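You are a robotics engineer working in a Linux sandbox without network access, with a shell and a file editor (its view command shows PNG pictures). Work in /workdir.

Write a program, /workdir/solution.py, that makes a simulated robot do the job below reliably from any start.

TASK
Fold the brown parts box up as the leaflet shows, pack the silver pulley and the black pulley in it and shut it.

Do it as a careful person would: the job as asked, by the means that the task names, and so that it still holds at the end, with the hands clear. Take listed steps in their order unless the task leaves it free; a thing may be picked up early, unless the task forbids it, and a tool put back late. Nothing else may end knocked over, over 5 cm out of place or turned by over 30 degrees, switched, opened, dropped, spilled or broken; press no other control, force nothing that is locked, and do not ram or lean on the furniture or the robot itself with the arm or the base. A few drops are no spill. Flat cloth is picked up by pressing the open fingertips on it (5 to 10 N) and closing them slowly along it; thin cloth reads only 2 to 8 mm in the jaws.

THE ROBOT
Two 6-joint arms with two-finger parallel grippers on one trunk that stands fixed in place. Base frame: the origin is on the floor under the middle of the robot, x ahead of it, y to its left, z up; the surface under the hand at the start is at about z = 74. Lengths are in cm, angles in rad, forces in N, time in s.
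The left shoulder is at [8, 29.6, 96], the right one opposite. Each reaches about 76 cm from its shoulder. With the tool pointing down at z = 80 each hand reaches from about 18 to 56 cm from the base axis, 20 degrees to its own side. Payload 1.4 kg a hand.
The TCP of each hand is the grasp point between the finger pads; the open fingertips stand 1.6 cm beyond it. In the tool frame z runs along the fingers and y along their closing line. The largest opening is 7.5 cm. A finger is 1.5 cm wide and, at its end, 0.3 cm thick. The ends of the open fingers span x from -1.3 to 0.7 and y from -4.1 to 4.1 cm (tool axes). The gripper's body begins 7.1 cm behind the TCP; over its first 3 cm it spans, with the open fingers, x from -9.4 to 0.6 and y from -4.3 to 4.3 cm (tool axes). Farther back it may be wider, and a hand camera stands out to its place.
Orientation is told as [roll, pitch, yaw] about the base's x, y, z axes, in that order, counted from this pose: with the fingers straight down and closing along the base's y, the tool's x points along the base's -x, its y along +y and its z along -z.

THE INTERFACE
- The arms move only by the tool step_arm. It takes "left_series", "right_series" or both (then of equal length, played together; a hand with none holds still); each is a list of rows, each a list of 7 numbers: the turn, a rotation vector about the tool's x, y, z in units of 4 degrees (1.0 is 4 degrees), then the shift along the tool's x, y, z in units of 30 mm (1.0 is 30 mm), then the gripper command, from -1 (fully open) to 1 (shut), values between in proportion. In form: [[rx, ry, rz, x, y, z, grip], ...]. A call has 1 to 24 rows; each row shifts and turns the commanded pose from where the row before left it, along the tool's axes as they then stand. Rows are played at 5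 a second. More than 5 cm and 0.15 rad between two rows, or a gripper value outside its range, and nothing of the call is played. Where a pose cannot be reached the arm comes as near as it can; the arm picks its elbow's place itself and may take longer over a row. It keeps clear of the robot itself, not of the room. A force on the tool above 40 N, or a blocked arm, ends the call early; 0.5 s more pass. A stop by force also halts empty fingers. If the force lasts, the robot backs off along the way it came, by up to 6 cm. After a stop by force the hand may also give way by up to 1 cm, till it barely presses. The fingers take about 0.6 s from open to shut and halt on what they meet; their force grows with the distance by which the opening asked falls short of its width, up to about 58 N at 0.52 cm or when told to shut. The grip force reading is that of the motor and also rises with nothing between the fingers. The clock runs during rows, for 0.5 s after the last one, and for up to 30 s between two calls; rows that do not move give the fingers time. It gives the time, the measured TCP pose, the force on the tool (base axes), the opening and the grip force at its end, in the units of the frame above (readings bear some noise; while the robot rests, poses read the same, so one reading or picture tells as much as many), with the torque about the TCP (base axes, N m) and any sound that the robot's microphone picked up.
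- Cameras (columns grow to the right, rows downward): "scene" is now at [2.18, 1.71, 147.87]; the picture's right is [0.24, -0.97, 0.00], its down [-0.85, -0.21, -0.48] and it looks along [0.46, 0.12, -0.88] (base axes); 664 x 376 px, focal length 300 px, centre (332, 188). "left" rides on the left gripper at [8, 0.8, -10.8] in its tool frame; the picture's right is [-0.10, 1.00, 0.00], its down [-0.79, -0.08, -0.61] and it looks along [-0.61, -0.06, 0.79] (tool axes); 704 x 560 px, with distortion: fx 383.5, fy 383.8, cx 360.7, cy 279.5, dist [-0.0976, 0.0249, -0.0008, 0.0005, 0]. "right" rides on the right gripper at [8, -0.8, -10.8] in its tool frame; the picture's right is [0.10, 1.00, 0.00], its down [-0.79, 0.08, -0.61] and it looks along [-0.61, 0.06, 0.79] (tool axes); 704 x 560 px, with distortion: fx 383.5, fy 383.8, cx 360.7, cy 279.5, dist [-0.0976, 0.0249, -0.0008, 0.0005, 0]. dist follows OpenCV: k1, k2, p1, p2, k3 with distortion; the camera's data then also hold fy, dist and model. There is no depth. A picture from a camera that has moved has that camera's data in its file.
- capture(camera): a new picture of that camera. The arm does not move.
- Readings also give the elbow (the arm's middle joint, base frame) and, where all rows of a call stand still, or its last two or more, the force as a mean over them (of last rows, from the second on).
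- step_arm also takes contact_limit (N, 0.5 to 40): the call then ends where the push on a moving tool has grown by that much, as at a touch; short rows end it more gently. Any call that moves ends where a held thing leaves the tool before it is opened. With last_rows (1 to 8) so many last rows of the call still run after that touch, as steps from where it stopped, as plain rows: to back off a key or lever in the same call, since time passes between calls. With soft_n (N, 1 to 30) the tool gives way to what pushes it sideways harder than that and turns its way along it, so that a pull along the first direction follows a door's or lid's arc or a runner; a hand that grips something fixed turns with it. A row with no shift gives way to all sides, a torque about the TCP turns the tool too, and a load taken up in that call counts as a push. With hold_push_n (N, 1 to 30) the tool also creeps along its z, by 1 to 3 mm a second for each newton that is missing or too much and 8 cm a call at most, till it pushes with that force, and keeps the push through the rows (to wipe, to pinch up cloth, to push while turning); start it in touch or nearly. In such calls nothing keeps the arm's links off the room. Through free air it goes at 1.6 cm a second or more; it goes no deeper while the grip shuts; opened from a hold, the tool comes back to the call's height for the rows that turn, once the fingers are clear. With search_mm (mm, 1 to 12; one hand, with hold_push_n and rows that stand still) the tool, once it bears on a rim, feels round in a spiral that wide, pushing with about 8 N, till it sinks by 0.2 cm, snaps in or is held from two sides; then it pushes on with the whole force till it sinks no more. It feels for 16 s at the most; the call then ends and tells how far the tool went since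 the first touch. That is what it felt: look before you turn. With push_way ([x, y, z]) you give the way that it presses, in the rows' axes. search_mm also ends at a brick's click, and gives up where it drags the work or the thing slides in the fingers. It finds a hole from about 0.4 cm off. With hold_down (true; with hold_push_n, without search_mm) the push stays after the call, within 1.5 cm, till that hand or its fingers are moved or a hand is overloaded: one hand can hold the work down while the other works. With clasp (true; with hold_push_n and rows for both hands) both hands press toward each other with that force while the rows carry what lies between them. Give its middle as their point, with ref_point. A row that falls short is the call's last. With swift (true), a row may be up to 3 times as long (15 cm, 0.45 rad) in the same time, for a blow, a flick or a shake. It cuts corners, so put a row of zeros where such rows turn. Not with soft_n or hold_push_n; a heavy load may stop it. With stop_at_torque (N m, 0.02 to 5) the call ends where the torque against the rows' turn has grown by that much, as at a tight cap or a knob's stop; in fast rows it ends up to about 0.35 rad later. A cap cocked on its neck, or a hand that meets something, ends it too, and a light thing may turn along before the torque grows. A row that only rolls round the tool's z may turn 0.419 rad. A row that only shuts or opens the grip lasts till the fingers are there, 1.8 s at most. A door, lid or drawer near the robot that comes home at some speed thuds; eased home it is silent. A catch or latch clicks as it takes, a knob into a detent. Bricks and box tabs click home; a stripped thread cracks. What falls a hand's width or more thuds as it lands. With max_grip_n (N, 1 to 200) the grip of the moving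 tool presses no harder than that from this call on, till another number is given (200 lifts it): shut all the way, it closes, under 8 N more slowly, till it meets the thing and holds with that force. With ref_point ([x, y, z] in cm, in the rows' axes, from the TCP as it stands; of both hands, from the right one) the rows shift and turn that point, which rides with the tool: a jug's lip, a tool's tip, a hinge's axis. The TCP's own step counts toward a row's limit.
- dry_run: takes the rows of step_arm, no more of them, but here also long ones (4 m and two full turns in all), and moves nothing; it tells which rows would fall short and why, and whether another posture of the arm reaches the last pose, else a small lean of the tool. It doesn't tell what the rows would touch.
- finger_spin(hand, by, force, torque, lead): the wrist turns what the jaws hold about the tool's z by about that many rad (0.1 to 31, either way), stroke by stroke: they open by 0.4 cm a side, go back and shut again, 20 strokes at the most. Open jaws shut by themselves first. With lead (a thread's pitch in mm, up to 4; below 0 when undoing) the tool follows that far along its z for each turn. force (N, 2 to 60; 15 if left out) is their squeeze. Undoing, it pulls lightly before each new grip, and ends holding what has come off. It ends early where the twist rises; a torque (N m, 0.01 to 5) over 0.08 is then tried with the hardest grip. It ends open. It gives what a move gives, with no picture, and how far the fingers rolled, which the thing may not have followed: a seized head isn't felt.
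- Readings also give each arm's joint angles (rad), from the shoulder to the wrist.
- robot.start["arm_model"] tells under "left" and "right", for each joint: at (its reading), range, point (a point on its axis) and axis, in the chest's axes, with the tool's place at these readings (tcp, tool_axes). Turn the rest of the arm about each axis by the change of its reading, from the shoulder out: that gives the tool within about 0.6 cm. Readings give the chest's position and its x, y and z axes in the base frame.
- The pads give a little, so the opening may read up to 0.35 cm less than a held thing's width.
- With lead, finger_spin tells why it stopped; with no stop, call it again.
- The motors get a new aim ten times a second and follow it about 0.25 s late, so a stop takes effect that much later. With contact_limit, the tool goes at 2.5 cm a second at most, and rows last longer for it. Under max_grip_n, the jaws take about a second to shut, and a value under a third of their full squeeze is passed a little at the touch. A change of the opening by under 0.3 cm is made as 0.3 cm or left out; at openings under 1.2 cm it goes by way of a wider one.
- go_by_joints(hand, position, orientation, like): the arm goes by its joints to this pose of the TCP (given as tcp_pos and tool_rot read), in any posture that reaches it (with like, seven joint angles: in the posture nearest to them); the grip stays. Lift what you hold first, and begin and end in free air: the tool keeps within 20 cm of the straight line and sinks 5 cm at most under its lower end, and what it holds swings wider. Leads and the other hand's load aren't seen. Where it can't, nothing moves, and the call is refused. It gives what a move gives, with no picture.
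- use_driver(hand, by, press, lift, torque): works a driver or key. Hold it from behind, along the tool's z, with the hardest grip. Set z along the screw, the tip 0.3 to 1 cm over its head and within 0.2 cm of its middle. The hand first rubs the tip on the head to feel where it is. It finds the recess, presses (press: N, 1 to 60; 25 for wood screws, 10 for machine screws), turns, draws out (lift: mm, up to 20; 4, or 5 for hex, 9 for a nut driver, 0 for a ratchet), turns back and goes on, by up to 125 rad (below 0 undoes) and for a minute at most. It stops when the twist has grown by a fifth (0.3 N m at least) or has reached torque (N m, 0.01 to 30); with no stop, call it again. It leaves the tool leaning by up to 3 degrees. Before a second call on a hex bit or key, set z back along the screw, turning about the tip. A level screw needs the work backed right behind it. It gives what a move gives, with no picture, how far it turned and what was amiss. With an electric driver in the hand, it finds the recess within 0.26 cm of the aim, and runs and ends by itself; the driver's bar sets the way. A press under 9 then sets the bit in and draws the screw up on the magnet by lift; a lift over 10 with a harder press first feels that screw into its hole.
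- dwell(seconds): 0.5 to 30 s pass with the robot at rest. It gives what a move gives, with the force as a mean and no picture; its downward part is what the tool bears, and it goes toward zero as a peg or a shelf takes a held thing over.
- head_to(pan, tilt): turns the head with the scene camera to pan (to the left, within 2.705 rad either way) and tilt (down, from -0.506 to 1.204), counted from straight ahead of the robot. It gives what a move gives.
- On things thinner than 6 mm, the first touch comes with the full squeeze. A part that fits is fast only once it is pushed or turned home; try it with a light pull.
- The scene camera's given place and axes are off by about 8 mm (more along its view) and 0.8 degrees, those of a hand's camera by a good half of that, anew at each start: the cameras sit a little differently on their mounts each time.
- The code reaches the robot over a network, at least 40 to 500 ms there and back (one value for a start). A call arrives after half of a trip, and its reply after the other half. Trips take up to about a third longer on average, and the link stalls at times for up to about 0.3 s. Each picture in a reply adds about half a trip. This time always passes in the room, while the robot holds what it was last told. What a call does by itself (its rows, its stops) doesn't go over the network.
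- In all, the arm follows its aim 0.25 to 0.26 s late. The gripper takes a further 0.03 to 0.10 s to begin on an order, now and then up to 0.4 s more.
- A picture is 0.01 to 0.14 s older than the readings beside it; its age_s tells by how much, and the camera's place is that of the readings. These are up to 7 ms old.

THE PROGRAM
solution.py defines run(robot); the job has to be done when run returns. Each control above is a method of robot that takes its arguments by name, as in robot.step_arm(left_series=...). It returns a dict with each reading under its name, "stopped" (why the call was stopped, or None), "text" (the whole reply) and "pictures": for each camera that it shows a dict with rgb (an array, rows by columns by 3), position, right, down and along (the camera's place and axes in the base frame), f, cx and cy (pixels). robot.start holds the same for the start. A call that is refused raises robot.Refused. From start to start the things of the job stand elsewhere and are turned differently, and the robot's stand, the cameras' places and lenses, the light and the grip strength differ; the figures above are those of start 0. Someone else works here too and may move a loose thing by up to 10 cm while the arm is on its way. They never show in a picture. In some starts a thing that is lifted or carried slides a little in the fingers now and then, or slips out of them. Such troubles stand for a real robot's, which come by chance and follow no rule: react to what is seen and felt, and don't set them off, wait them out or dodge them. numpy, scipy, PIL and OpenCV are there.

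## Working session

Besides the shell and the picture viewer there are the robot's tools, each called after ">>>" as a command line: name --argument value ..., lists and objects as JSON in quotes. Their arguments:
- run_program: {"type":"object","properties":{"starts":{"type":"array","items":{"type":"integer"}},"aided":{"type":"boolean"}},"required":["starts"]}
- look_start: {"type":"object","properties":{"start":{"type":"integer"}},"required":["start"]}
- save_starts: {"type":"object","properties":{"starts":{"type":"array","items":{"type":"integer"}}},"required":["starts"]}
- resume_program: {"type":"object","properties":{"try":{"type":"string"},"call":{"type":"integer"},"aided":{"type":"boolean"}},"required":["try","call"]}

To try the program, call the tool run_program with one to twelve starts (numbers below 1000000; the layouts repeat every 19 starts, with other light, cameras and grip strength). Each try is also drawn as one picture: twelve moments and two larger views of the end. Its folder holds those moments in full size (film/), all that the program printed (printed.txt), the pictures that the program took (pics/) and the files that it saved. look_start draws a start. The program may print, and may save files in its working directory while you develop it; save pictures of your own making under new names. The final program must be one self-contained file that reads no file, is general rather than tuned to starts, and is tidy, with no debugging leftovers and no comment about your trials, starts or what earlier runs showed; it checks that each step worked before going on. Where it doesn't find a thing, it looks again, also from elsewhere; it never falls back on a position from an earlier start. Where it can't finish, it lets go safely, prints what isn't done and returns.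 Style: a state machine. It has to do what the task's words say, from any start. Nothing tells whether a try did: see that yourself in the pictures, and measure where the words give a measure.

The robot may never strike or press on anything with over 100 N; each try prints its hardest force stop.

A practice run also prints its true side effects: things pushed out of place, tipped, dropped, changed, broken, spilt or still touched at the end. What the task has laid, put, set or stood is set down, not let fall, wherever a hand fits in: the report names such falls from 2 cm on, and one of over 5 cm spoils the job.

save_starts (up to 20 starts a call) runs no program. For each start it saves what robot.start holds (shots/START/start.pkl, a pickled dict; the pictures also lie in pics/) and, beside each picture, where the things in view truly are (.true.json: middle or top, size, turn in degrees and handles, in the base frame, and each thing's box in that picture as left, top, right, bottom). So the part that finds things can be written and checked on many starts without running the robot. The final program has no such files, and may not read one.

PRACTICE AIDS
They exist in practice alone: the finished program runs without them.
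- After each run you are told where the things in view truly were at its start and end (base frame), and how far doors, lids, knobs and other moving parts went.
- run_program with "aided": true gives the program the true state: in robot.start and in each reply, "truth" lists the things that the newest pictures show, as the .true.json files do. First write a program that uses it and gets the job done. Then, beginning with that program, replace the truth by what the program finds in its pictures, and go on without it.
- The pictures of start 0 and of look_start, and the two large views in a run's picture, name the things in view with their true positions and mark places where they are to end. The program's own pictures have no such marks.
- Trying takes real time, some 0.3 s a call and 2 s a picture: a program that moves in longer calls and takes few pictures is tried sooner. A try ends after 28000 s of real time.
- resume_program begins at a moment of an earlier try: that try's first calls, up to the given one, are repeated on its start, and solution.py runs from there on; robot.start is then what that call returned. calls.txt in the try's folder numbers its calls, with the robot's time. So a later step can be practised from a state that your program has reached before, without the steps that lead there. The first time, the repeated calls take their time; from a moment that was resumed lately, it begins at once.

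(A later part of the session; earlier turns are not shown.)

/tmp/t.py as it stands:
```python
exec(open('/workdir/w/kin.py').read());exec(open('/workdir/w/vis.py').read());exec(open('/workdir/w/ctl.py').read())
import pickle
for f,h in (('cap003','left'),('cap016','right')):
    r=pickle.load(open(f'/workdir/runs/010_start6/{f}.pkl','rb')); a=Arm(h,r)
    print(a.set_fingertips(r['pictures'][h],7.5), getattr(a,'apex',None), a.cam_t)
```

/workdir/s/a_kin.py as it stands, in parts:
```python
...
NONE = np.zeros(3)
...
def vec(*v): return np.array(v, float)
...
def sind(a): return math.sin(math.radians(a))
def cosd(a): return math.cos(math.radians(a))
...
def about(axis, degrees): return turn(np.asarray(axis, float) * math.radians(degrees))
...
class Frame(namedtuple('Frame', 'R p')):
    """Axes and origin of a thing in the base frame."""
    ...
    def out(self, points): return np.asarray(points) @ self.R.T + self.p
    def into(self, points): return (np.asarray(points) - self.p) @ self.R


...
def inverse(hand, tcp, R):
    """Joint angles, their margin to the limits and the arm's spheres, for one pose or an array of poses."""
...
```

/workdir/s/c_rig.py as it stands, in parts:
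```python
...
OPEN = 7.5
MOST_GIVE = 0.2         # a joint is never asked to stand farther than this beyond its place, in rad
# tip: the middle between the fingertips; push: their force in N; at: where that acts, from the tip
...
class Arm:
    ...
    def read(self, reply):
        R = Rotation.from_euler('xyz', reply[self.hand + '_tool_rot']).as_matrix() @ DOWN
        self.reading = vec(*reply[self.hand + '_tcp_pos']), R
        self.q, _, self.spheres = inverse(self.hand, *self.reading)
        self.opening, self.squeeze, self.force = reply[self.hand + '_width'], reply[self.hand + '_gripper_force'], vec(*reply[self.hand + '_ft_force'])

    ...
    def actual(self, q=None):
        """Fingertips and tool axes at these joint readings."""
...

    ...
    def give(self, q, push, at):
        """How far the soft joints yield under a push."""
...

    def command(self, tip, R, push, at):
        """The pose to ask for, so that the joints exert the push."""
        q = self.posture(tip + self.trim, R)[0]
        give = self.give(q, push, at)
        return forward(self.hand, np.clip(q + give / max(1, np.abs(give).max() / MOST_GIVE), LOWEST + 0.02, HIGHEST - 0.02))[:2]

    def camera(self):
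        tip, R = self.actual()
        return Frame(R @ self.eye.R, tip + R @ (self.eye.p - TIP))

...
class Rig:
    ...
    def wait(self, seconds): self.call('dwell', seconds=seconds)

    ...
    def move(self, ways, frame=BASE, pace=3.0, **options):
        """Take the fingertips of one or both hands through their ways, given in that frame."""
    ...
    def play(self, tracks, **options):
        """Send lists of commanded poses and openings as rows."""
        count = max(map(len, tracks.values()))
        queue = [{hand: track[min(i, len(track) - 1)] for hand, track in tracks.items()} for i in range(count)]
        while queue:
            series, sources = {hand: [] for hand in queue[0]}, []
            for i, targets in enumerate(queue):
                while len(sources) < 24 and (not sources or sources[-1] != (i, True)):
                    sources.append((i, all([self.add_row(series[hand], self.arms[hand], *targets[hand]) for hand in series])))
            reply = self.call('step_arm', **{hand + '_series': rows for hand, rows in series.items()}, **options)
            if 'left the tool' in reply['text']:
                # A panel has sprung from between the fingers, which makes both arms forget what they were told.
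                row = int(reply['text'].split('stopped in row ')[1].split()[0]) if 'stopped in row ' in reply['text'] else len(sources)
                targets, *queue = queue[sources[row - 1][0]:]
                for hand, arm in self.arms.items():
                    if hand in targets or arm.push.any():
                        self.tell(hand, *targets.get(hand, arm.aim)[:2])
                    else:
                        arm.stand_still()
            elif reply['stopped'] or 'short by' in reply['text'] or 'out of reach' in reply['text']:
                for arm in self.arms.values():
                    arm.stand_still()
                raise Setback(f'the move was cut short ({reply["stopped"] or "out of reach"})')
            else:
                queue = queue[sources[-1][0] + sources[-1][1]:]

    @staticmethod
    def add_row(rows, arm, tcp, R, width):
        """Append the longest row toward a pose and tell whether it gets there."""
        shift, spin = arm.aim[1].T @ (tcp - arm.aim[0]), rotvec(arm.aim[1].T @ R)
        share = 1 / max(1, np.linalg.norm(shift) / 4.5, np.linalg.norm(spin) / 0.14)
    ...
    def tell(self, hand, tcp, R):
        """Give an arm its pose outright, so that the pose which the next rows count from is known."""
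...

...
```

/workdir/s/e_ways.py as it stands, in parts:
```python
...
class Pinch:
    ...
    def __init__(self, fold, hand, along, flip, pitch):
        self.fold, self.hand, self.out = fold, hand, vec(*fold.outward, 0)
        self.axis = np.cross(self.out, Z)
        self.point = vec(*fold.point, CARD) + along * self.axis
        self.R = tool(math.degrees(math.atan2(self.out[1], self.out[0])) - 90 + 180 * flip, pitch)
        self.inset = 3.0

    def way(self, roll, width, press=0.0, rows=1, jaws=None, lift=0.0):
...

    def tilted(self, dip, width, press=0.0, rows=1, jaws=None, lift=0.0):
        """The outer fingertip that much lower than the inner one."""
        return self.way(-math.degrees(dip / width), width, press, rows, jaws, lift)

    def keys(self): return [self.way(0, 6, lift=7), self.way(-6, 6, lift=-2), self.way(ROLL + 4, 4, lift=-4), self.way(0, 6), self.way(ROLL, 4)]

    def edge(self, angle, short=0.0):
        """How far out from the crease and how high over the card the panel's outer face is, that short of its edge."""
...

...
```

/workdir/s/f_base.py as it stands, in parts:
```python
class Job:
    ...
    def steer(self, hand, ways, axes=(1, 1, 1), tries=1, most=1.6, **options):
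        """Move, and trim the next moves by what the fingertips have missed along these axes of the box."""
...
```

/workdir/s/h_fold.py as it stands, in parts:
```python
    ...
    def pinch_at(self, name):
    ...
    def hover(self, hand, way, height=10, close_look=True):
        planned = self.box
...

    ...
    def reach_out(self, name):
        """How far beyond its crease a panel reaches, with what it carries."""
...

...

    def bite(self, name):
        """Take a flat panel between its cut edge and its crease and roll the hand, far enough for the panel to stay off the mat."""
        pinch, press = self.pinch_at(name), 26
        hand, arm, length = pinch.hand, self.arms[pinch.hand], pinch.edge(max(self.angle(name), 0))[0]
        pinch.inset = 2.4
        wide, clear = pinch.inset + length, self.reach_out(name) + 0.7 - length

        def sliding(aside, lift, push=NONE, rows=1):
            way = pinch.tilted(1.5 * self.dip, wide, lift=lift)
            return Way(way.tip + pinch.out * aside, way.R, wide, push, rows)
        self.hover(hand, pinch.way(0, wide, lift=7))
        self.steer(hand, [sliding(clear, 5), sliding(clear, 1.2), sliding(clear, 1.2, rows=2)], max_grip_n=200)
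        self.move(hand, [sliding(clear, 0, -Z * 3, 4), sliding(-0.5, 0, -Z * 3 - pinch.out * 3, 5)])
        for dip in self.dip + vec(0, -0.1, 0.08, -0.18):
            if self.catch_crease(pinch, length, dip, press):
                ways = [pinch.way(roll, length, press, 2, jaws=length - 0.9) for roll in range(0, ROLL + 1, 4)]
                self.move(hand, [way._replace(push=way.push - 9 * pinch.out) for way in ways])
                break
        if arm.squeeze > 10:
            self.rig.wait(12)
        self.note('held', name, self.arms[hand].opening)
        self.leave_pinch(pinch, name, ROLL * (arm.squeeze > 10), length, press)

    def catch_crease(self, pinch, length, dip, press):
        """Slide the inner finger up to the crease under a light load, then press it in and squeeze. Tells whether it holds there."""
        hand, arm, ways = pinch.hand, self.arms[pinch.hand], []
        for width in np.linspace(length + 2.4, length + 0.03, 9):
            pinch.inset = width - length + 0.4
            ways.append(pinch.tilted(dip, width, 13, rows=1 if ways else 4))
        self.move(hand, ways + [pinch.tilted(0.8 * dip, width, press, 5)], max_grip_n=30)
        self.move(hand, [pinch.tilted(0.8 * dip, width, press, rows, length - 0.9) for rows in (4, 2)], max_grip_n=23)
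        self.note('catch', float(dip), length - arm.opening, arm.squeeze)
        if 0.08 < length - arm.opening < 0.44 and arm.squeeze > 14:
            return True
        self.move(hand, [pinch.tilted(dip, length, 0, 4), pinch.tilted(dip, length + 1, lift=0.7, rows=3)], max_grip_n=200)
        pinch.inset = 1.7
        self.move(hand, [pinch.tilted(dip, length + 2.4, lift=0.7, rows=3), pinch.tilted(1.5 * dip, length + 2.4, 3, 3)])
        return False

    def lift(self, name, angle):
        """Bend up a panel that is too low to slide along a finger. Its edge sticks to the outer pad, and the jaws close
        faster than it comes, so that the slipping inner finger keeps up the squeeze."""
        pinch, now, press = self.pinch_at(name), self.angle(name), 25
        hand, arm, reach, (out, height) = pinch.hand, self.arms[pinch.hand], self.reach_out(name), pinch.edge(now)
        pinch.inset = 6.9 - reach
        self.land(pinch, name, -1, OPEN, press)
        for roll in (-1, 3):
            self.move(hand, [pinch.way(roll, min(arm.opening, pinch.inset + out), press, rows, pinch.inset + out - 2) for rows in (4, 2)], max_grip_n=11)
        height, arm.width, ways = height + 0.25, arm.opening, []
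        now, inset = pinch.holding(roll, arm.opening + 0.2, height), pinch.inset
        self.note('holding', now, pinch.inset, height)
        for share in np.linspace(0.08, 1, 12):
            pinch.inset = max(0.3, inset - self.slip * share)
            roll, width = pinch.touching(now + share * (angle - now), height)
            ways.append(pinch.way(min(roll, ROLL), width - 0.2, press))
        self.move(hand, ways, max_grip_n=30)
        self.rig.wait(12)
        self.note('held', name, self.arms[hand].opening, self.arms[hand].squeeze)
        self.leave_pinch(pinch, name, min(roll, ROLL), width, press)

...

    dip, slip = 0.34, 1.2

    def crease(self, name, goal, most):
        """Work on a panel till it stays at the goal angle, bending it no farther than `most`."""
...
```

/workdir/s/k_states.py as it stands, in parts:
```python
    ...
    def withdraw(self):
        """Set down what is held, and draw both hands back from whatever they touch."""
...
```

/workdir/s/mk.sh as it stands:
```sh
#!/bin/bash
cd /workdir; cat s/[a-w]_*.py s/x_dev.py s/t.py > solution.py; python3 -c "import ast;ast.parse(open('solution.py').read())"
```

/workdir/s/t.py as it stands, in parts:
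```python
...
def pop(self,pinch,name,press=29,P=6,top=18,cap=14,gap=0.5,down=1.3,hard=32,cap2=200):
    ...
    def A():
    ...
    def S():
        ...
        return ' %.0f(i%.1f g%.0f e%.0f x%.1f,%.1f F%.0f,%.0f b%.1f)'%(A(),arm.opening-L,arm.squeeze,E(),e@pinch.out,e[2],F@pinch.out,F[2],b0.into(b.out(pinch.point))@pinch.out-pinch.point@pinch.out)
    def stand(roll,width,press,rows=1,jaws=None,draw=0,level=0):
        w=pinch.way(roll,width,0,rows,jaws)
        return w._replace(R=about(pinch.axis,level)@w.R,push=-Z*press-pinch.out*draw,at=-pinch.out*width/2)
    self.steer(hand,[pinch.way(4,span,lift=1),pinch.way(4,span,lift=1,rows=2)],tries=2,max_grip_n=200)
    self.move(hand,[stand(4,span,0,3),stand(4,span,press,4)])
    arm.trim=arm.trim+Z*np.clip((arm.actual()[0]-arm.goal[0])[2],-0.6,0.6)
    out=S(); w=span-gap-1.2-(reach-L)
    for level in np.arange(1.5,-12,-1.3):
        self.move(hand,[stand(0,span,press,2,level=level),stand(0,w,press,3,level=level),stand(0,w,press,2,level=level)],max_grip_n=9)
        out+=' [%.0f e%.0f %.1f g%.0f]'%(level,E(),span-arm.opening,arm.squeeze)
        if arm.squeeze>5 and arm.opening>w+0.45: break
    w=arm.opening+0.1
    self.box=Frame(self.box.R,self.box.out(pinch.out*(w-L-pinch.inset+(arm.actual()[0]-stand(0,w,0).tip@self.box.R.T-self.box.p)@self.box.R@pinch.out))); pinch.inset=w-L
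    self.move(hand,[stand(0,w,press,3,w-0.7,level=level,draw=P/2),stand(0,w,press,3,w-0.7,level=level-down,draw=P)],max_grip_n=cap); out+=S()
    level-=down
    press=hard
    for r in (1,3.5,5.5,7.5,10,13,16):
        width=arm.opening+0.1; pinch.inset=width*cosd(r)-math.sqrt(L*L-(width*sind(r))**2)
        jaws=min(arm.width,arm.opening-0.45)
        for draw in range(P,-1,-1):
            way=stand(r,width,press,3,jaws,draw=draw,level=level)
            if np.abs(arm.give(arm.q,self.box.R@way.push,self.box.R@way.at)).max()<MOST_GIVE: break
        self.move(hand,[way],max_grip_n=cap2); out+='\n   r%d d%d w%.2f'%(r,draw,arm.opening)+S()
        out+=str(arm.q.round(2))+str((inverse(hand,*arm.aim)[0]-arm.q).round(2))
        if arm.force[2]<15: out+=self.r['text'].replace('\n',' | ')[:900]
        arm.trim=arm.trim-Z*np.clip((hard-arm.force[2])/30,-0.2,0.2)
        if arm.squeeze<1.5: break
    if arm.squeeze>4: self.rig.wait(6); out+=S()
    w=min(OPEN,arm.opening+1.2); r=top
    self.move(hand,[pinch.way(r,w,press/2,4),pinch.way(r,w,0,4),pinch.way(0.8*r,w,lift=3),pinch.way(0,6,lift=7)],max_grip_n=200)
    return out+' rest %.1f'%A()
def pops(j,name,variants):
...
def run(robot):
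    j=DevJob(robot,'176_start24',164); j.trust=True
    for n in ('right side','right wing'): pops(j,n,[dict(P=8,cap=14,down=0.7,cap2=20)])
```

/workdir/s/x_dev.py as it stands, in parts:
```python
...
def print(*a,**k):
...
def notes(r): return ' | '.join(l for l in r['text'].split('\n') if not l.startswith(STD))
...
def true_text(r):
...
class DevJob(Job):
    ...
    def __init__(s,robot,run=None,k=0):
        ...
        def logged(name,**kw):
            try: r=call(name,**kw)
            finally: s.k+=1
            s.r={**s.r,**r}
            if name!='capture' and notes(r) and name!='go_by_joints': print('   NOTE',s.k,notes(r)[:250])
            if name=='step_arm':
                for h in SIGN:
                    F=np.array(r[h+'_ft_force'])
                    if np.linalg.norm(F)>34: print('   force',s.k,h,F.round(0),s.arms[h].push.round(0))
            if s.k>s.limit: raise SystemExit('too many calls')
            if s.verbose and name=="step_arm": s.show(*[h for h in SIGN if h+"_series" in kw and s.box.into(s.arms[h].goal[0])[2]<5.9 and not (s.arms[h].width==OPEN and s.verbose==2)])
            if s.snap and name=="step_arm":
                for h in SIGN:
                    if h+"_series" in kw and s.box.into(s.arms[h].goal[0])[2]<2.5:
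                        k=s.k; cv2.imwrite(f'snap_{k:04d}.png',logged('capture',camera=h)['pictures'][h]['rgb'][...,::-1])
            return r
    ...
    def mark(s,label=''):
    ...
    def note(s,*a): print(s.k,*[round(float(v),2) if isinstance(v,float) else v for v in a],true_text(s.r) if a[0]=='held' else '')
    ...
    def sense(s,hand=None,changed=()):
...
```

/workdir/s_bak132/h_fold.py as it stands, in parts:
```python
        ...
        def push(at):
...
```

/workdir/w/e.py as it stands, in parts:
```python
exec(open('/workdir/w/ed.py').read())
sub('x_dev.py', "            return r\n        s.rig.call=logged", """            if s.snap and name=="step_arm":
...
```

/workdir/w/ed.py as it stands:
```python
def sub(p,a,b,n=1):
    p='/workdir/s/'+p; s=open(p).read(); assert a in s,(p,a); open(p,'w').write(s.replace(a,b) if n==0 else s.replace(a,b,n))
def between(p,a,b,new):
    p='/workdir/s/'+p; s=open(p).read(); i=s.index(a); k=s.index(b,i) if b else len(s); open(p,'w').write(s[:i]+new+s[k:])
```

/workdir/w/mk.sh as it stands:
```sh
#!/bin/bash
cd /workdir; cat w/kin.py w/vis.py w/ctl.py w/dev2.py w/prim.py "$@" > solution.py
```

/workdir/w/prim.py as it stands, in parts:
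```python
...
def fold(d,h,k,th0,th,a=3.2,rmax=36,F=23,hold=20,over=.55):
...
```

>>> resume_program --try "176_start24" --call 164 --aided true

```text
start 24: the program ran to its end; ended at 537 s after 41 calls; force stops 0; side effects: none; picture: runs/194_start24/film.png
truly, at the start (base frame, cm): brown parts box middle [40.6, 9.6, 74.1], turned -15.0 degrees; silver pulley middle [52.7, -13.5, 75.3], turned 71.0 degrees; brown parts box inside top [40.6, 9.7, 74.3], turned -15.0 degrees; black pulley middle [32.7, -10.7, 75.3], turned -24.0 degrees; brown parts box left side middle [29.9, 12.5, 74.1], turned to 0.0 degrees (shut 90.0, open 0.0); brown parts box left back ear middle [32.6, 22.2, 74.1], turned to 0.0 degrees (shut 90.0, open 0.0); brown parts box back wall middle [43.3, 19.3, 74.1], turned to -0.0 degrees (shut 90.0, open 0.0); brown parts box left lid wing middle [36.1, 31.5, 74.1], turned to 0.0 degrees (shut 90.0, open 0.0); brown parts box lid middle [45.8, 28.6, 74.1], turned to 0.0 degrees (shut 90.0, open 0.0); brown parts box left front ear middle [27.2, 2.6, 74.1], turned to 0.0 degrees (shut 90.0, open 0.0); brown parts box front wall middle [37.9, -0.2, 74.1], turned to -0.0 degrees (shut 90.0, open 0.0); brown parts box right side middle [51.3, 6.6, 74.1], turned to 0.0 degrees (shut 90.0, open 0.0); brown parts box right back ear middle [54.0, 16.3, 74.1], turned to 0.0 degrees (shut 90.0, open 0.0); brown parts box wall top middle [37.3, -2.4, 74.1], turned to 0.0 degrees (shut 90.0, open 0.0); brown parts box inner wall middle [36.7, -4.6, 74.1], turned to 0.0 degrees (shut 90.0, open 0.0); brown parts box right lid wing middle [55.7, 26.1, 74.1], turned to 0.0 degrees (shut 90.0, open 0.0)
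truly, at the end (base frame, cm): brown parts box middle [39.3, 9.7, 74.2], turned -10.0 degrees; silver pulley middle [29.4, -24.0, 75.3], turned 71.0 degrees; brown parts box inside top [39.3, 9.8, 74.3], turned -10.0 degrees; black pulley middle [41.1, -23.9, 75.3], turned -24.0 degrees; brown parts box left lid wing middle [32.7, 31.1, 74.2], turned to 0.1 degrees (shut 90.0, open 0.0); brown parts box lid flap middle [44.3, 38.1, 74.2], turned to 0.0 degrees (shut 90.0, open 0.0); brown parts box lid middle [42.7, 29.1, 74.2], turned to -0.0 degrees (shut 90.0, open 0.0); brown parts box left back ear middle [30.1, 21.5, 74.2], turned to 0.0 degrees (shut 90.0, open 0.0); brown parts box back wall middle [41.0, 19.6, 74.2], turned to 0.0 degrees (shut 90.0, open 0.0); brown parts box right lid wing middle [52.7, 27.6, 74.2], turned to 0.1 degrees (shut 90.0, open 0.0); brown parts box left side middle [28.3, 11.6, 74.2], turned to 0.0 degrees (shut 90.0, open 0.0); brown parts box right back ear middle [51.9, 17.6, 74.2], turned to 0.1 degrees (shut 90.0, open 0.0)
truly, parts that move: brown parts box left side turns from 90 (shut) to 0 (open) degrees: 0 at the start, 0 to 0 on the way, 0 at the end; brown parts box left back ear turns from 90 (shut) to 0 (open) degrees: 0 at the start, 0 to 0 on the way, 0 at the end; brown parts box back wall turns from 90 (shut) to 0 (open) degrees: -0 at the start, -0 to -0 on the way, 0 at the end; brown parts box left lid wing turns from 90 (shut) to 0 (open) degrees: 0 at the start, 0 to 0.1 on the way, 0.1 at the end; brown parts box lid turns from 90 (shut) to 0 (open) degrees: 0 at the start, 0 to 0 on the way, -0 at the end; brown parts box left front ear turns from 90 (shut) to 0 (open) degrees: 0 at the start, 0 to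 0 on the way, 0 at the end; brown parts box front wall turns from 90 (shut) to 0 (open) degrees: -0 at the start, -0 to -0 on the way, 0 at the end; brown parts box right side turns from 90 (shut) to 0 (open) degrees: 0 at the start, 0 to 12.4 on the way, 0 at the end
```

```bash
cd /workdir; grep -h -E "POP|^   r|NOTE" runs/$(ls runs | tail -1 | cut -c1-3)*/log.txt | cut -c1-1100
```

```text
POP RS l 0 {'P': 8, 'cap': 14, 'down': 0.7, 'cap2': 20}  0(i3.5 g0 e0 x-0.4,-0.3 F0,28 b0.0) [2 e0 1.6 g0] [0 e0 1.5 g1] [-1 e1 1.7 g3] [-2 e1 0.5 g11] 0(i3.0 g10 e0 x-0.5,-0.8 F2,28 b0.1)
   r1 d8 w6.93 2(i3.0 g16 e-0 x-0.5,-1.0 F9,30 b0.1)[ 0.48  1.11  1.06  1.05  1.54 -1.29][ 0.    0.18  0.09 -0.   -0.13  0.02]
   r3 d8 w6.92 5(i3.0 g16 e-1 x-0.7,-1.0 F7,30 b0.1)[ 0.48  1.06  1.15  0.98  1.54 -1.29][ 0.01  0.17  0.11  0.01 -0.13  0.03]
   r5 d8 w6.88 9(i3.0 g16 e-1 x-0.7,-1.0 F8,30 b0.1)[ 0.48  1.02  1.23  0.91  1.54 -1.28][ 0.01  0.17  0.11  0.04 -0.13  0.04]
   r7 d8 w6.85 12(i2.9 g16 e-1 x-0.8,-1.0 F8,31 b0.0)[ 0.48  0.99  1.29  0.85  1.55 -1.28][ 0.01  0.17  0.11  0.06 -0.13  0.05]
   r10 d8 w6.46 0(i2.5 g0 e-1 x-1.0,-1.1 F9,31 b0.0)[ 0.49  0.94  1.39  0.76  1.56 -1.28][ 0.01  0.18  0.11  0.1  -0.14  0.05] rest 0.0
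   NOTE 201 left hand out of reach, approached as far as the arm can: row 1 (row 1: the arm can't take that pose from this posture; short by 0.5 cm and 0.0 rad)
POP RW {'P': 8, 'cap': 14, 'down': 0.7, 'cap2': 20} the move was cut short (out of reach)
```

```bash
cd /workdir; python3 - <<'E'
exec(open('/workdir/w/ed.py').read())
sub('x_dev.py',"print('   NOTE',s.k,notes(r)[:250])","print('   NOTE',s.k,notes(r)[:250],*[(a.q,inverse(h,*a.aim)[0],a.push) for h,a in s.arms.items() if h+'_series' in kw and ('reach' in r['text'] or 'blocked' in r['text'])])")
between('t.py',"    self.move(hand,[stand(0,w,press,3,w-0.7,level=level,draw=P/2)","    press=hard\n","""    w0=arm.opening
    for k in range(4):
        level-=0.9
        self.move(hand,[stand(0,w,press,3,w-0.6,level=level,draw=P/2)],max_grip_n=cap); out+=' {%.2f g%.0f}'%(w0-arm.opening,arm.squeeze)
        if arm.opening<w0-0.25 and arm.squeeze<6: break
""")
sub('t.py',"for r in (1,3.5,5.5,7.5,10,13,16):","for r in (1,2,4,6.5,9,11.5,14,16):")
sub('t.py',"jaws=min(arm.width,arm.opening-0.45)","jaws=arm.width if arm.opening>arm.width+0.4 else arm.opening-0.7")
sub('t.py',"out+='\\n   r%d d%d w%.2f'%(r,draw,arm.opening)+S()","out+=' r%d:%.0f/%.2f/g%.0f/F%.0f'%(r,A(),arm.opening-L,arm.squeeze,arm.force[2])")
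sub('t.py',"        out+=str(arm.q.round(2))+str((inverse(hand,*arm.aim)[0]-arm.q).round(2))\n","")
sub('t.py',"if arm.squeeze<1.5: break","if arm.squeeze<1.5 and r>2: break")
sub('t.py',"for n in ('right side','right wing'): pops(j,n,[dict(P=8,cap=14,down=0.7,cap2=20)])","for n in ('right side','right wing','flap','inner wall','left side','left wing'): pops(j,n,[dict(P=8,cap=12,cap2=19)])")
E
sh s/mk.sh
```

```text
(no output)
```

>>> resume_program --try "176_start24" --call 164 --aided true

```text
start 24: the program ran to its end; ended at 731 s after 129 calls; force stops 0; side effects: none; picture: runs/195_start24/film.png
truly, at the start (base frame, cm): brown parts box middle [40.6, 9.6, 74.1], turned -15.0 degrees; silver pulley middle [52.7, -13.5, 75.3], turned 71.0 degrees; brown parts box inside top [40.6, 9.7, 74.3], turned -15.0 degrees; black pulley middle [32.7, -10.7, 75.3], turned -24.0 degrees; brown parts box left side middle [29.9, 12.5, 74.1], turned to 0.0 degrees (shut 90.0, open 0.0); brown parts box left back ear middle [32.6, 22.2, 74.1], turned to 0.0 degrees (shut 90.0, open 0.0); brown parts box back wall middle [43.3, 19.3, 74.1], turned to -0.0 degrees (shut 90.0, open 0.0); brown parts box left lid wing middle [36.1, 31.5, 74.1], turned to 0.0 degrees (shut 90.0, open 0.0); brown parts box lid middle [45.8, 28.6, 74.1], turned to 0.0 degrees (shut 90.0, open 0.0); brown parts box left front ear middle [27.2, 2.6, 74.1], turned to 0.0 degrees (shut 90.0, open 0.0); brown parts box front wall middle [37.9, -0.2, 74.1], turned to -0.0 degrees (shut 90.0, open 0.0); brown parts box right side middle [51.3, 6.6, 74.1], turned to 0.0 degrees (shut 90.0, open 0.0); brown parts box right back ear middle [54.0, 16.3, 74.1], turned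 to 0.0 degrees (shut 90.0, open 0.0); brown parts box wall top middle [37.3, -2.4, 74.1], turned to 0.0 degrees (shut 90.0, open 0.0); brown parts box inner wall middle [36.7, -4.6, 74.1], turned to 0.0 degrees (shut 90.0, open 0.0); brown parts box right lid wing middle [55.7, 26.1, 74.1], turned to 0.0 degrees (shut 90.0, open 0.0)
truly, at the end (base frame, cm): brown parts box middle [38.0, 10.4, 74.2], turned -11.0 degrees; silver pulley middle [29.4, -24.0, 75.3], turned 71.0 degrees; brown parts box inside top [38.1, 10.6, 74.3], turned -11.0 degrees; black pulley middle [41.1, -23.9, 75.3], turned -24.0 degrees; brown parts box left lid wing middle [31.9, 32.0, 74.2], turned to 0.5 degrees (shut 90.0, open 0.0); brown parts box left back ear middle [29.1, 22.4, 74.3], turned to 0.2 degrees (shut 90.0, open 0.0); brown parts box lid middle [41.9, 29.7, 74.1], turned to 0.0 degrees (shut 90.0, open 0.0); brown parts box back wall middle [40.0, 20.3, 74.2], turned to -0.1 degrees (shut 90.0, open 0.0); brown parts box lid flap middle [43.6, 38.7, 74.2], turned to 0.1 degrees (shut 90.0, open 0.0); brown parts box left side middle [27.1, 12.5, 74.3], turned to 4.8 degrees (shut 90.0, open 0.0); brown parts box right lid wing middle [51.9, 28.0, 74.2], turned to 0.1 degrees (shut 90.0, open 0.0); brown parts box right back ear middle [50.9, 18.1, 74.2], turned to 0.1 degrees (shut 90.0, open 0.0); brown parts box right side middle [48.9, 8.2, 74.2], turned to 1.0 degrees (shut 90.0, open 0.0); brown parts box left front ear middle [25.2, 2.5, 74.3], turned to 0.0 degrees (shut 90.0, open 0.0); brown parts box front wall middle [36.1, 0.5, 74.1], turned to 0.0 degrees (shut 90.0, open 0.0); brown parts box wall top middle [35.6, -1.8, 74.2], turned to 0.2 degrees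 (shut 90.0, open 0.0)
truly, parts that move: brown parts box left side turns from 90 (shut) to 0 (open) degrees: 0 at the start, 0 to 17.8 on the way, 4.8 at the end; brown parts box left back ear turns from 90 (shut) to 0 (open) degrees: 0 at the start, 0 to 0.2 on the way, 0.2 at the end; brown parts box back wall turns from 90 (shut) to 0 (open) degrees: -0 at the start, -0.1 to -0 on the way, -0.1 at the end; brown parts box left lid wing turns from 90 (shut) to 0 (open) degrees: 0 at the start, 0 to 12.8 on the way, 0.5 at the end; brown parts box lid turns from 90 (shut) to 0 (open) degrees: 0 at the start, 0 to 0.1 on the way, 0 at the end; brown parts box left front ear turns from 90 (shut) to 0 (open) degrees: 0 at the start, 0 to 0 on the way, 0 at the end; brown parts box front wall turns from 90 (shut) to 0 (open) degrees: -0 at the start, -0 to -0 on the way, 0 at the end; brown parts box right side turns from 90 (shut) to 0 (open) degrees: 0 at the start, 0 to 1.4 on the way, 1 at the end
```

```bash
cd /workdir; grep -h -E "POP|^   r|NOTE" runs/$(ls runs | tail -1 | cut -c1-3)*/log.txt | cut -c1-1300
```

```text
POP RS l 0 {'P': 8, 'cap': 12, 'cap2': 19}  0(i3.5 g0 e0 x-0.2,-0.2 F-1,29 b0.0) [2 e0 1.6 g0] [0 e0 1.5 g0] [-1 e1 1.7 g2] [-2 e1 0.5 g8] {0.00 g8} {0.33 g6} {0.47 g0} r1:0/2.10/g15/F29 r2:1/1.53/g0/F4clock: 475.1 | left_tcp_pos: [49.72, 12.28, 75.63] | left_tool_rot: [-0.085, 0.002, -1.75] | left_ft_force: [3.6, -1.5, 3.9] | left_moment: [0.0, 0.1, 0.01] | left_width: 5.45 | left_gripper_force: 0.1 | left_joint angles: [0.466, 1.148, 0.0, 0.955, 1.121, 1.55, -1.285] | left_elbow: [29.32, 18.3, 106.81] | right_tcp_pos: [29.39, -40.89, 101.96] | right_tool_rot: [0.003, -0.246, -0.456] | right_ft_force: [-0.4, -0.2, -0.5] | right_moment: [0.01,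 0.0, 0.01] | right_width: 7.5 | right_gripper_force: 0.0 | right_joint angles: [-0.44, -0.101, 0.0, 1.751, 1.246, 1.571, 0.016] | right_elbow: [5.4, -29.71, 122.3] | left joints allow a turn about the tool's z of: [0.698, -3.491] | chest position: [0.02, 0.0, 96.0] | chest axes: [[1.0, 0.0, 0.0], [0.0, 1.0, 0.0], [0.0, 0.0, 1.0]] | head pan, tilt: [0.099, 1.021] r4:1/0.73/g0/F4clock: 477.3 | left_tcp_pos: [49.34, 12.44, 75.65] | left_tool_rot: [-0.07, -0.004, -1.749] | left_ft_force: [0.5, -0.8, 3.7] | left_moment: [-0.04, 0.05, -0.02] | left_width: 4.65 | left_gripper_force: 0.0 | left_joint angles: [0.466, 1.105, 0.0, 1.038, 1.065, 1.546,
   NOTE 201 left hand out of reach, approached as far as the arm can: row 2 (row 2: the arm can't take that pose from this posture; short by 0.7 cm and 0.017 rad) (array([ 0.08,  1.4 ,  0.37,  1.39,  1.47, -1.71]), array([ 0.06,  1.7 ,  0.31,  1.48,  1.45, -1.69]), array([ -4.05,   0.87, -28.98]))
POP RW {'P': 8, 'cap': 12, 'cap2': 19} the move was cut short (out of reach)
POP FL l 0 {'P': 8, 'cap': 12, 'cap2': 19}  0(i3.9 g0 e0 x0.2,-0.1 F-2,31 b0.0) [2 e0 1.6 g0] [0 e0 1.5 g0] [-1 e1 0.7 g6] {0.27 g7} {0.45 g7} {0.58 g0} r1:-0/1.99/g7/F31 r2:0/1.36/g7/F31 r4:0/0.74/g7/F31 r6:0/0.10/g2/F31 r9:0/-0.46/g0/F33 rest 0.1
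POP IW l 0 {'P': 8, 'cap': 12, 'cap2': 19}  0(i3.7 g0 e-0 x0.0,-0.4 F1,29 b0.0) [2 e-1 1.5 g0] [0 e-0 1.6 g5] [-1 e-0 0.6 g12] {-0.01 g11} {0.00 g13} {-0.01 g12} {0.13 g8} r1:0/2.73/g15/F31 r2:0/2.73/g14/F32 r4:1/2.72/g16/F31 r6:5/2.71/g16/F31 r9:8/2.70/g15/F32 r11:13/2.66/g17/F31 r14:17/2.63/g14/F30 r16:21/2.59/g15/F29 21(i2.6 g14 e-2 x-0.3,-1.1 F8,29 b-0.1) rest 0.1
POP LS l 0 {'P': 8, 'cap': 12, 'cap2': 19}  0(i3.5 g0 e1 x0.9,-0.4 F1,26 b0.0) [2 e1 1.7 g0] [0 e2 1.7 g0] [-1 e3 1.5 g5] [-2 e3 1.1 g12] {0.55 g0} r1:0/1.31/g3/F30 r2:0/1.10/g19/F27 r4:1/1.09/g19/F29 r6:5/1.09/g18/F34 r9:8/1.06/g17/F32 r11:12/1.05/g16/F27 r14:15/1.02/g16/F29 r16:17/0.99/g16/F29 18(i1.0 g22 e-2 x-1.1,-0.4 F6,30 b-0.2) rest 4.8
POP LW l 0 {'P': 8, 'cap': 12, 'cap2': 19}  0(i3.9 g0 e1 x0.9,-0.4 F-0,29 b0.0) [2 e1 1.6 g0] [0 e1 1.5 g6] [-1 e2 0.6 g12] {0.56 g0} r1:0/2.31/g17/F33 r2:0/2.29/g17/F32 r4:3/2.29/g16/F29 r6:7/2.27/g15/F31 r9:13/2.24/g16/F30 r11:0/1.84/g0/F29 rest 0.5
```

```bash
cd /workdir; python3 - <<'E'
exec(open('/workdir/w/ed.py').read())
sub('c_rig.py','''    def camera(self):''','''    def lag(self):
        """By how much the big joints stand off their aim, beyond what the force on the tool explains."""
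        return np.abs(inverse(self.hand, *self.aim)[0] - self.q + self.give(self.q, self.force, NONE))[:3].max()

    def camera(self):''')
sub('c_rig.py','''            else:
                queue = queue[sources[-1][0] + sources[-1][1]:]
''','''            else:
                queue = queue[sources[-1][0] + sources[-1][1]:]
                for hand, arm in self.arms.items():
                    if arm.push.any() and arm.lag() > 0.07:
                        self.tell(hand, *arm.aim)
''')
sub('x_dev.py',"                    F=np.array(r[h+'_ft_force'])\n","                    F=np.array(r[h+'_ft_force'])\n                    if s.arms[h].lag()>0.045: print('   LAG',s.k,h,'%.3f'%s.arms[h].lag(),F.round(0),s.arms[h].push.round(0))\n")
sub('t.py',"stand(0,w,press,2,level=level)],max_grip_n=9)","stand(0,w,press,2,level=level)],max_grip_n=12)")
sub('t.py',"if arm.squeeze>5 and arm.opening>w+0.45: break","if arm.squeeze>8 and arm.opening>w+0.3: break")
sub('t.py',"np.arange(1.5,-12,-1.3)","np.arange(1,-7,-1.3)")
sub('t.py',"gap=0.5","gap=0.7")
sub('t.py',"for r in (1,2,4,6.5,9,11.5,14,16):","for r in (1,2,4,6.5,9,11.5,14,17,20,24):")
sub('t.py',"top=18","top=24")
sub('t.py',"        if arm.force[2]<15: out+=self.r['text'].replace('\\n',' | ')[:900]\n","")
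sub('t.py',"[dict(P=8,cap=12,cap2=19)]","[dict(P=8,cap=12,cap2=27)]")
E
sh s/mk.sh
```

```text
(no output)
```

>>> resume_program --try "176_start24" --call 164 --aided true

```text
start 24: the program ran to its end; ended at 808 s after 162 calls; force stops 1, the hardest at 40 N; side effects: none; picture: runs/196_start24/film.png
truly, at the start (base frame, cm): brown parts box middle [40.6, 9.6, 74.1], turned -15.0 degrees; silver pulley middle [52.7, -13.5, 75.3], turned 71.0 degrees; brown parts box inside top [40.6, 9.7, 74.3], turned -15.0 degrees; black pulley middle [32.7, -10.7, 75.3], turned -24.0 degrees; brown parts box left side middle [29.9, 12.5, 74.1], turned to 0.0 degrees (shut 90.0, open 0.0); brown parts box left back ear middle [32.6, 22.2, 74.1], turned to 0.0 degrees (shut 90.0, open 0.0); brown parts box back wall middle [43.3, 19.3, 74.1], turned to -0.0 degrees (shut 90.0, open 0.0); brown parts box left lid wing middle [36.1, 31.5, 74.1], turned to 0.0 degrees (shut 90.0, open 0.0); brown parts box lid middle [45.8, 28.6, 74.1], turned to 0.0 degrees (shut 90.0, open 0.0); brown parts box left front ear middle [27.2, 2.6, 74.1], turned to 0.0 degrees (shut 90.0, open 0.0); brown parts box front wall middle [37.9, -0.2, 74.1], turned to -0.0 degrees (shut 90.0, open 0.0); brown parts box right side middle [51.3, 6.6, 74.1], turned to 0.0 degrees (shut 90.0, open 0.0); brown parts box right back ear middle [54.0, 16.3, 74.1], turned to 0.0 degrees (shut 90.0, open 0.0); brown parts box wall top middle [37.3, -2.4, 74.1], turned to 0.0 degrees (shut 90.0, open 0.0); brown parts box inner wall middle [36.7, -4.6, 74.1], turned to 0.0 degrees (shut 90.0, open 0.0); brown parts box right lid wing middle [55.7, 26.1, 74.1], turned to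 0.0 degrees (shut 90.0, open 0.0)
truly, at the end (base frame, cm): brown parts box middle [39.7, 9.3, 74.2], turned -5.0 degrees; silver pulley middle [29.4, -24.0, 75.3], turned 71.0 degrees; brown parts box inside top [39.7, 9.5, 74.3], turned -5.0 degrees; black pulley middle [41.1, -23.9, 75.3], turned -24.0 degrees; brown parts box left lid wing middle [31.3, 30.1, 74.3], turned to 7.1 degrees (shut 90.0, open 0.0); brown parts box lid middle [41.4, 29.0, 74.1], turned to 0.0 degrees (shut 90.0, open 0.0); brown parts box left back ear middle [29.5, 20.3, 74.2], turned to 0.0 degrees (shut 90.0, open 0.0); brown parts box lid flap middle [42.2, 38.0, 74.5], turned to 13.5 degrees (shut 90.0, open 0.0); brown parts box back wall middle [40.6, 19.4, 74.2], turned to -0.1 degrees (shut 90.0, open 0.0); brown parts box right lid wing middle [51.5, 28.3, 74.2], turned to 0.1 degrees (shut 90.0, open 0.0); brown parts box left side middle [28.6, 10.3, 74.2], turned to 1.1 degrees (shut 90.0, open 0.0); brown parts box right back ear middle [51.6, 18.4, 74.2], turned to 1.1 degrees (shut 90.0, open 0.0); brown parts box right side middle [50.8, 8.4, 74.2], turned to 0.0 degrees (shut 90.0, open 0.0); brown parts box left front ear middle [27.8, 0.0, 74.2], turned to 0.0 degrees (shut 90.0, open 0.0); brown parts box front wall middle [38.8, -0.8, 74.2], turned to 0.0 degrees (shut 90.0, open 0.0); brown parts box wall top middle [38.6, -3.1, 74.2], turned to 0.4 degrees (shut 90.0, open 0.0)
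truly, parts that move: brown parts box left side turns from 90 (shut) to 0 (open) degrees: 0 at the start, 0 to 16.2 on the way, 1.1 at the end; brown parts box left back ear turns from 90 (shut) to 0 (open) degrees: 0 at the start, 0 to 0 on the way, 0 at the end; brown parts box back wall turns from 90 (shut) to 0 (open) degrees: -0 at the start, -0.1 to -0 on the way, -0.1 at the end; brown parts box left lid wing turns from 90 (shut) to 0 (open) degrees: 0 at the start, 0 to 24.7 on the way, 7.1 at the end; brown parts box lid turns from 90 (shut) to 0 (open) degrees: 0 at the start, 0 to 0.1 on the way, 0 at the end; brown parts box left front ear turns from 90 (shut) to 0 (open) degrees: 0 at the start, 0 to 0.1 on the way, 0 at the end; brown parts box front wall turns from 90 (shut) to 0 (open) degrees: -0 at the start, -0.1 to -0 on the way, 0 at the end; brown parts box right side turns from 90 (shut) to 0 (open) degrees: 0 at the start, 0 to 0 on the way, 0 at the end
```

```bash
cd /workdir; grep -h -E "POP|^   r|NOTE|LAG" runs/$(ls runs | tail -1 | cut -c1-3)*/log.txt | cut -c1-1300
```

```text
   NOTE 173 stopped in row 7 (left hand): the force on the tool passed its limit at 40 N (the readings are from after the stop); the commanded pose is now the measured one
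   LAG 173 left 0.138 [ 2. -1.  1.] [ -0.  -0. -29.]
POP RS {'P': 8, 'cap': 12, 'cap2': 27} the move was cut short (stopped in row 7 (left hand): the force on the tool passed its limit at 40 N (the read
   NOTE 192 stopped in row 3 (left hand): the arm was blocked (hand on something outside); the commanded pose is now the measured one (array([ 0.07,  1.11,  1.03,  1.14,  1.57, -1.66]), array([ 0.05,  1.31,  1.14,  1.16,  1.44, -1.67]), array([ -7.99,   1.6 , -31.96]))
   LAG 192 left 0.182 [ 2. -0.  2.] [ -8.   2. -32.]
POP RW {'P': 8, 'cap': 12, 'cap2': 27} the move was cut short (stopped in row 3 (left hand): the arm was blocked (hand on something outside); the com
POP FL l 0 {'P': 8, 'cap': 12, 'cap2': 27}  0(i3.9 g0 e0 x0.2,-0.1 F-1,29 b-0.0) [1 e0 1.8 g0] [-0 e1 1.7 g0] [-2 e1 0.7 g14] {0.00 g14} {0.00 g14} {0.00 g13} {0.00 g14} r1:0/3.01/g16/F30 r2:0/3.01/g28/F32 r4:1/3.00/g28/F31 r6:6/2.98/g27/F31 r9:12/2.95/g25/F33 r11:18/2.88/g27/F30 r14:22/2.83/g24/F31 r17:30/2.74/g18/F30 r20:36/2.64/g14/F32 r24:14/2.01/g0/F27 rest 13.5
POP IW l 0 {'P': 8, 'cap': 12, 'cap2': 27}  0(i3.6 g0 e-0 x-0.1,-0.4 F-0,27 b0.0) [1 e-1 1.9 g0] [-0 e0 1.6 g6] [-2 e0 0.9 g15] {0.00 g15} {0.00 g16} {0.05 g12} {0.54 g4} r1:0/2.02/g28/F31 r2:0/2.02/g28/F31 r4:1/2.01/g27/F30 r6:4/2.01/g26/F31 r9:8/1.98/g25/F31 r11:12/1.95/g24/F30 r14:16/1.94/g22/F30 r17:20/1.88/g20/F26 r20:0/1.10/g0/F28 rest 0.1
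POP LS r -24 {'P': 8, 'cap': 12, 'cap2': 27}  0(i3.5 g0 e1 x0.8,-0.8 F1,24 b-0.0) [1 e1 1.9 g0] [-0 e2 0.8 g8] [-2 e2 0.9 g14] {0.47 g5} r1:0/1.96/g21/F32 r2:0/1.74/g16/F30 r4:2/1.45/g20/F34 r6:5/1.44/g18/F31 r9:8/1.07/g18/F31 r11:11/0.73/g18/F32 r14:13/0.34/g16/F30 r17:16/-0.06/g14/F28 r20:0/-0.86/g0/F28 rest 1.0
POP LW l 0 {'P': 8, 'cap': 12, 'cap2': 27}  0(i3.8 g0 e2 x0.6,-0.3 F1,25 b-0.0) [1 e2 1.7 g0] [-0 e2 1.7 g0] [-2 e3 0.7 g15] {0.22 g14} {0.48 g0} r1:0/2.24/g10/F30 r2:0/2.03/g28/F31 r4:3/2.03/g27/F30 r6:7/2.01/g25/F33 r9:12/1.99/g24/F32 r11:17/1.96/g22/F28 r14:21/1.90/g21/F31 r17:25/1.33/g10/F29 r20:7/0.55/g0/F30 rest 7.1
```

```bash
cd /workdir; cp -r s s_bak196; cp s/t.py w/t_scan2.py; python3 - <<'E'
exec(open('/workdir/w/ed.py').read())
between('h_fold.py',"    def bite(self, name):","    def lift(self, name, angle):",'''    def bite(self, name):
        """Take a flat panel by its cut edge and roll the hand, far enough for the panel to stay off the mat."""
        pinch, sprung, tips = self.pinch_at(name), False, [0.7, 1.3, 0.2]
        hand, arm, reach = pinch.hand, self.arms[pinch.hand], self.reach_out(name)
        span = min(7.4, reach + 3.9)
        self.hover(hand, pinch.way(0, span, lift=7))
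        for gap in (0.7, 0.7, 1.3, 0.4, 0.8):
            pinch.inset, pinch.level = span - reach - gap, pinch.level + 1.5 if sprung else 4
            self.steer(hand, [pinch.standing(0, span, lift=1.5), pinch.standing(0, span, lift=1, rows=2)], tries=2, max_grip_n=200)
            self.move(hand, [pinch.standing(0, span, rows=3), pinch.standing(0, span, 24, rows=4)])
            arm.trim = arm.trim + Z * np.clip((arm.actual()[0] - arm.goal[0])[2], -0.6, 0.6)
            roll = 0
            if sprung or self.feel_edge(pinch, span, reach + pinch.inset - 1.1):
                roll = self.pry(pinch, span - gap if sprung else arm.opening)
            self.note('held', name, gap, float(pinch.level), roll)
            width = min(OPEN, arm.opening + 1.2)
            self.move(hand, [pinch.standing(roll, width, 12, rows=4), pinch.standing(roll, width, rows=4), pinch.standing(roll * 0.8, width, lift=2)], max_grip_n=200)
            if roll > 24:
                break
            sprung = roll >= 14 and name != 'inner wall'
        self.move(hand, [pinch.way(0, span, lift=7)])
        self.sense(hand, [(name, -1, 50)] + [('wall top', -1, 45)] * (name == 'inner wall'))

    def feel_edge(self, pinch, span, narrow):
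        """Lower the outer finger little by little till the closing jaws meet the edge, then on down to the mat. Tells whether they met it."""
        hand, arm = pinch.hand, self.arms[pinch.hand]
        for pinch.level in np.arange(1, -7, -1.3):
            self.move(hand, [pinch.standing(0, width, 24, rows=rows) for width, rows in ((span, 2), (narrow, 3), (narrow, 2))], max_grip_n=12)
            if arm.squeeze > 8 and arm.opening > narrow + 0.3:
                break
        else:
            return False
        width = arm.opening
        for _ in range(4):
            pinch.level -= 0.9
            self.move(hand, [self.prying(pinch, 0, width, width - 0.5, 24, 4)])
            if arm.opening < width - 0.25 and arm.squeeze < 6:
                break
        return True

    def prying(self, pinch, roll, width, jaws, press, draw):
        """The inner finger pressed on the card and the edge on the outer fingertip, drawn inward as hard as the wrist bears."""
        arm, width = self.arms[pinch.hand], width + 0.1
        pinch.inset = width * cosd(roll) - math.sqrt(pinch.fold.length ** 2 - (width * sind(roll)) ** 2)
        ways = [pinch.standing(roll, width, press, pull, 3, jaws) for pull in range(draw, -1, -1)]
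        return next((way for way in ways if np.abs(arm.give(arm.q, self.box.R @ way.push, self.box.R @ way.at))[3:].max() < MOST_GIVE[3]), ways[-1])

    def pry(self, pinch, width):
        """Roll the squeezing hand step by step, with pauses in which the crease sets. Tells how far the edge came along."""
        hand, arm, squeeze, reached = pinch.hand, self.arms[pinch.hand], 27, 0
        shift = self.box.into(arm.actual()[0]) - self.prying(pinch, 0, arm.opening, None, 0, 0).tip
        if width == arm.opening:
            self.box = Frame(self.box.R, self.box.out(pinch.out * (shift @ pinch.out)))
        jaws = min(arm.width, width)
        for roll in (1, 2, 4.5, 8, 11, 14, 17.5, 21, 24, 27):
            before, jaws = min(width, arm.opening), jaws if min(width, arm.opening) > jaws + 0.45 else min(width, arm.opening) - 0.7
            self.move(hand, [self.prying(pinch, roll, before, jaws, 29, 8 if roll < 20 else 4)], max_grip_n=squeeze)
            self.note('pry', roll, arm.opening - pinch.fold.length, arm.squeeze, arm.force[2], true_text(self.r))
            if roll > 2 and arm.squeeze < 3:
                break
            if roll > 1 and arm.opening < before - 0.25:
                squeeze = min(squeeze, max(arm.squeeze + 3, 16))
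            if roll in (14, 27):
                self.rig.wait(8)
            reached = roll
        return reached

''')
sub('h_fold.py',"pinch, sprung, tips = self.pinch_at(name), False, [0.7, 1.3, 0.2]","pinch, sprung = self.pinch_at(name), False")
sub('h_fold.py',"    dip, slip = 0.34, 1.2\n\n","")
sub('h_fold.py',"self.slip * share","1.2 * share")
between('e_ways.py',"    def tilted(self","    def keys(self)",'''    def standing(self, roll, width, press=0.0, draw=0.0, rows=1, jaws=None, lift=0.0):
        """All the load on the inner finger; the roll counts from the level at which the outer one meets the edge."""
        way = self.way(roll, width, 0, rows, jaws, lift)
        return way._replace(R=about(self.axis, self.level) @ way.R, push=-Z * press - self.out * draw, at=-self.out * width / 2)

''')
sub('e_ways.py',"        self.inset = 3.0\n","        self.inset, self.level = 3.0, 0.0\n")
sub('c_rig.py',"MOST_GIVE = 0.2         # a joint is never asked to stand farther than this beyond its place, in rad","MOST_GIVE = vec(0.16, 0.16, 0.16, 0.2, 0.2, 0.2)      # how far beyond its place a joint may be aimed, in rad")
sub('c_rig.py',"max(1, np.abs(give).max() / MOST_GIVE)","max(1, np.abs(give / MOST_GIVE).max())")
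E
cat > s/t.py <<'E'


PATIENCE=3
def run(robot):
    j=DevJob(robot,'176_start24',164); j.trust=True
    for n in ('right side','right wing','inner wall','left side','left wing'):
        try: j.bite(n); j.mark(n)
        except Setback as e:
            print('FAIL',n,e); j.withdraw(); j.sense()
E
grep -n MOST_GIVE s/*.py; sh s/mk.sh
```

```text
s/c_rig.py:4:MOST_GIVE = vec(0.16, 0.16, 0.16, 0.2, 0.2, 0.2)      # how far beyond its place a joint may be aimed, in rad
s/c_rig.py:54:        return forward(self.hand, np.clip(q + give / max(1, np.abs(give / MOST_GIVE).max()), LOWEST + 0.02, HIGHEST - 0.02))[:2]
s/h_fold.py:94:        return next((way for way in ways if np.abs(arm.give(arm.q, self.box.R @ way.push, self.box.R @ way.at))[3:].max() < MOST_GIVE[3]), ways[-1])
```

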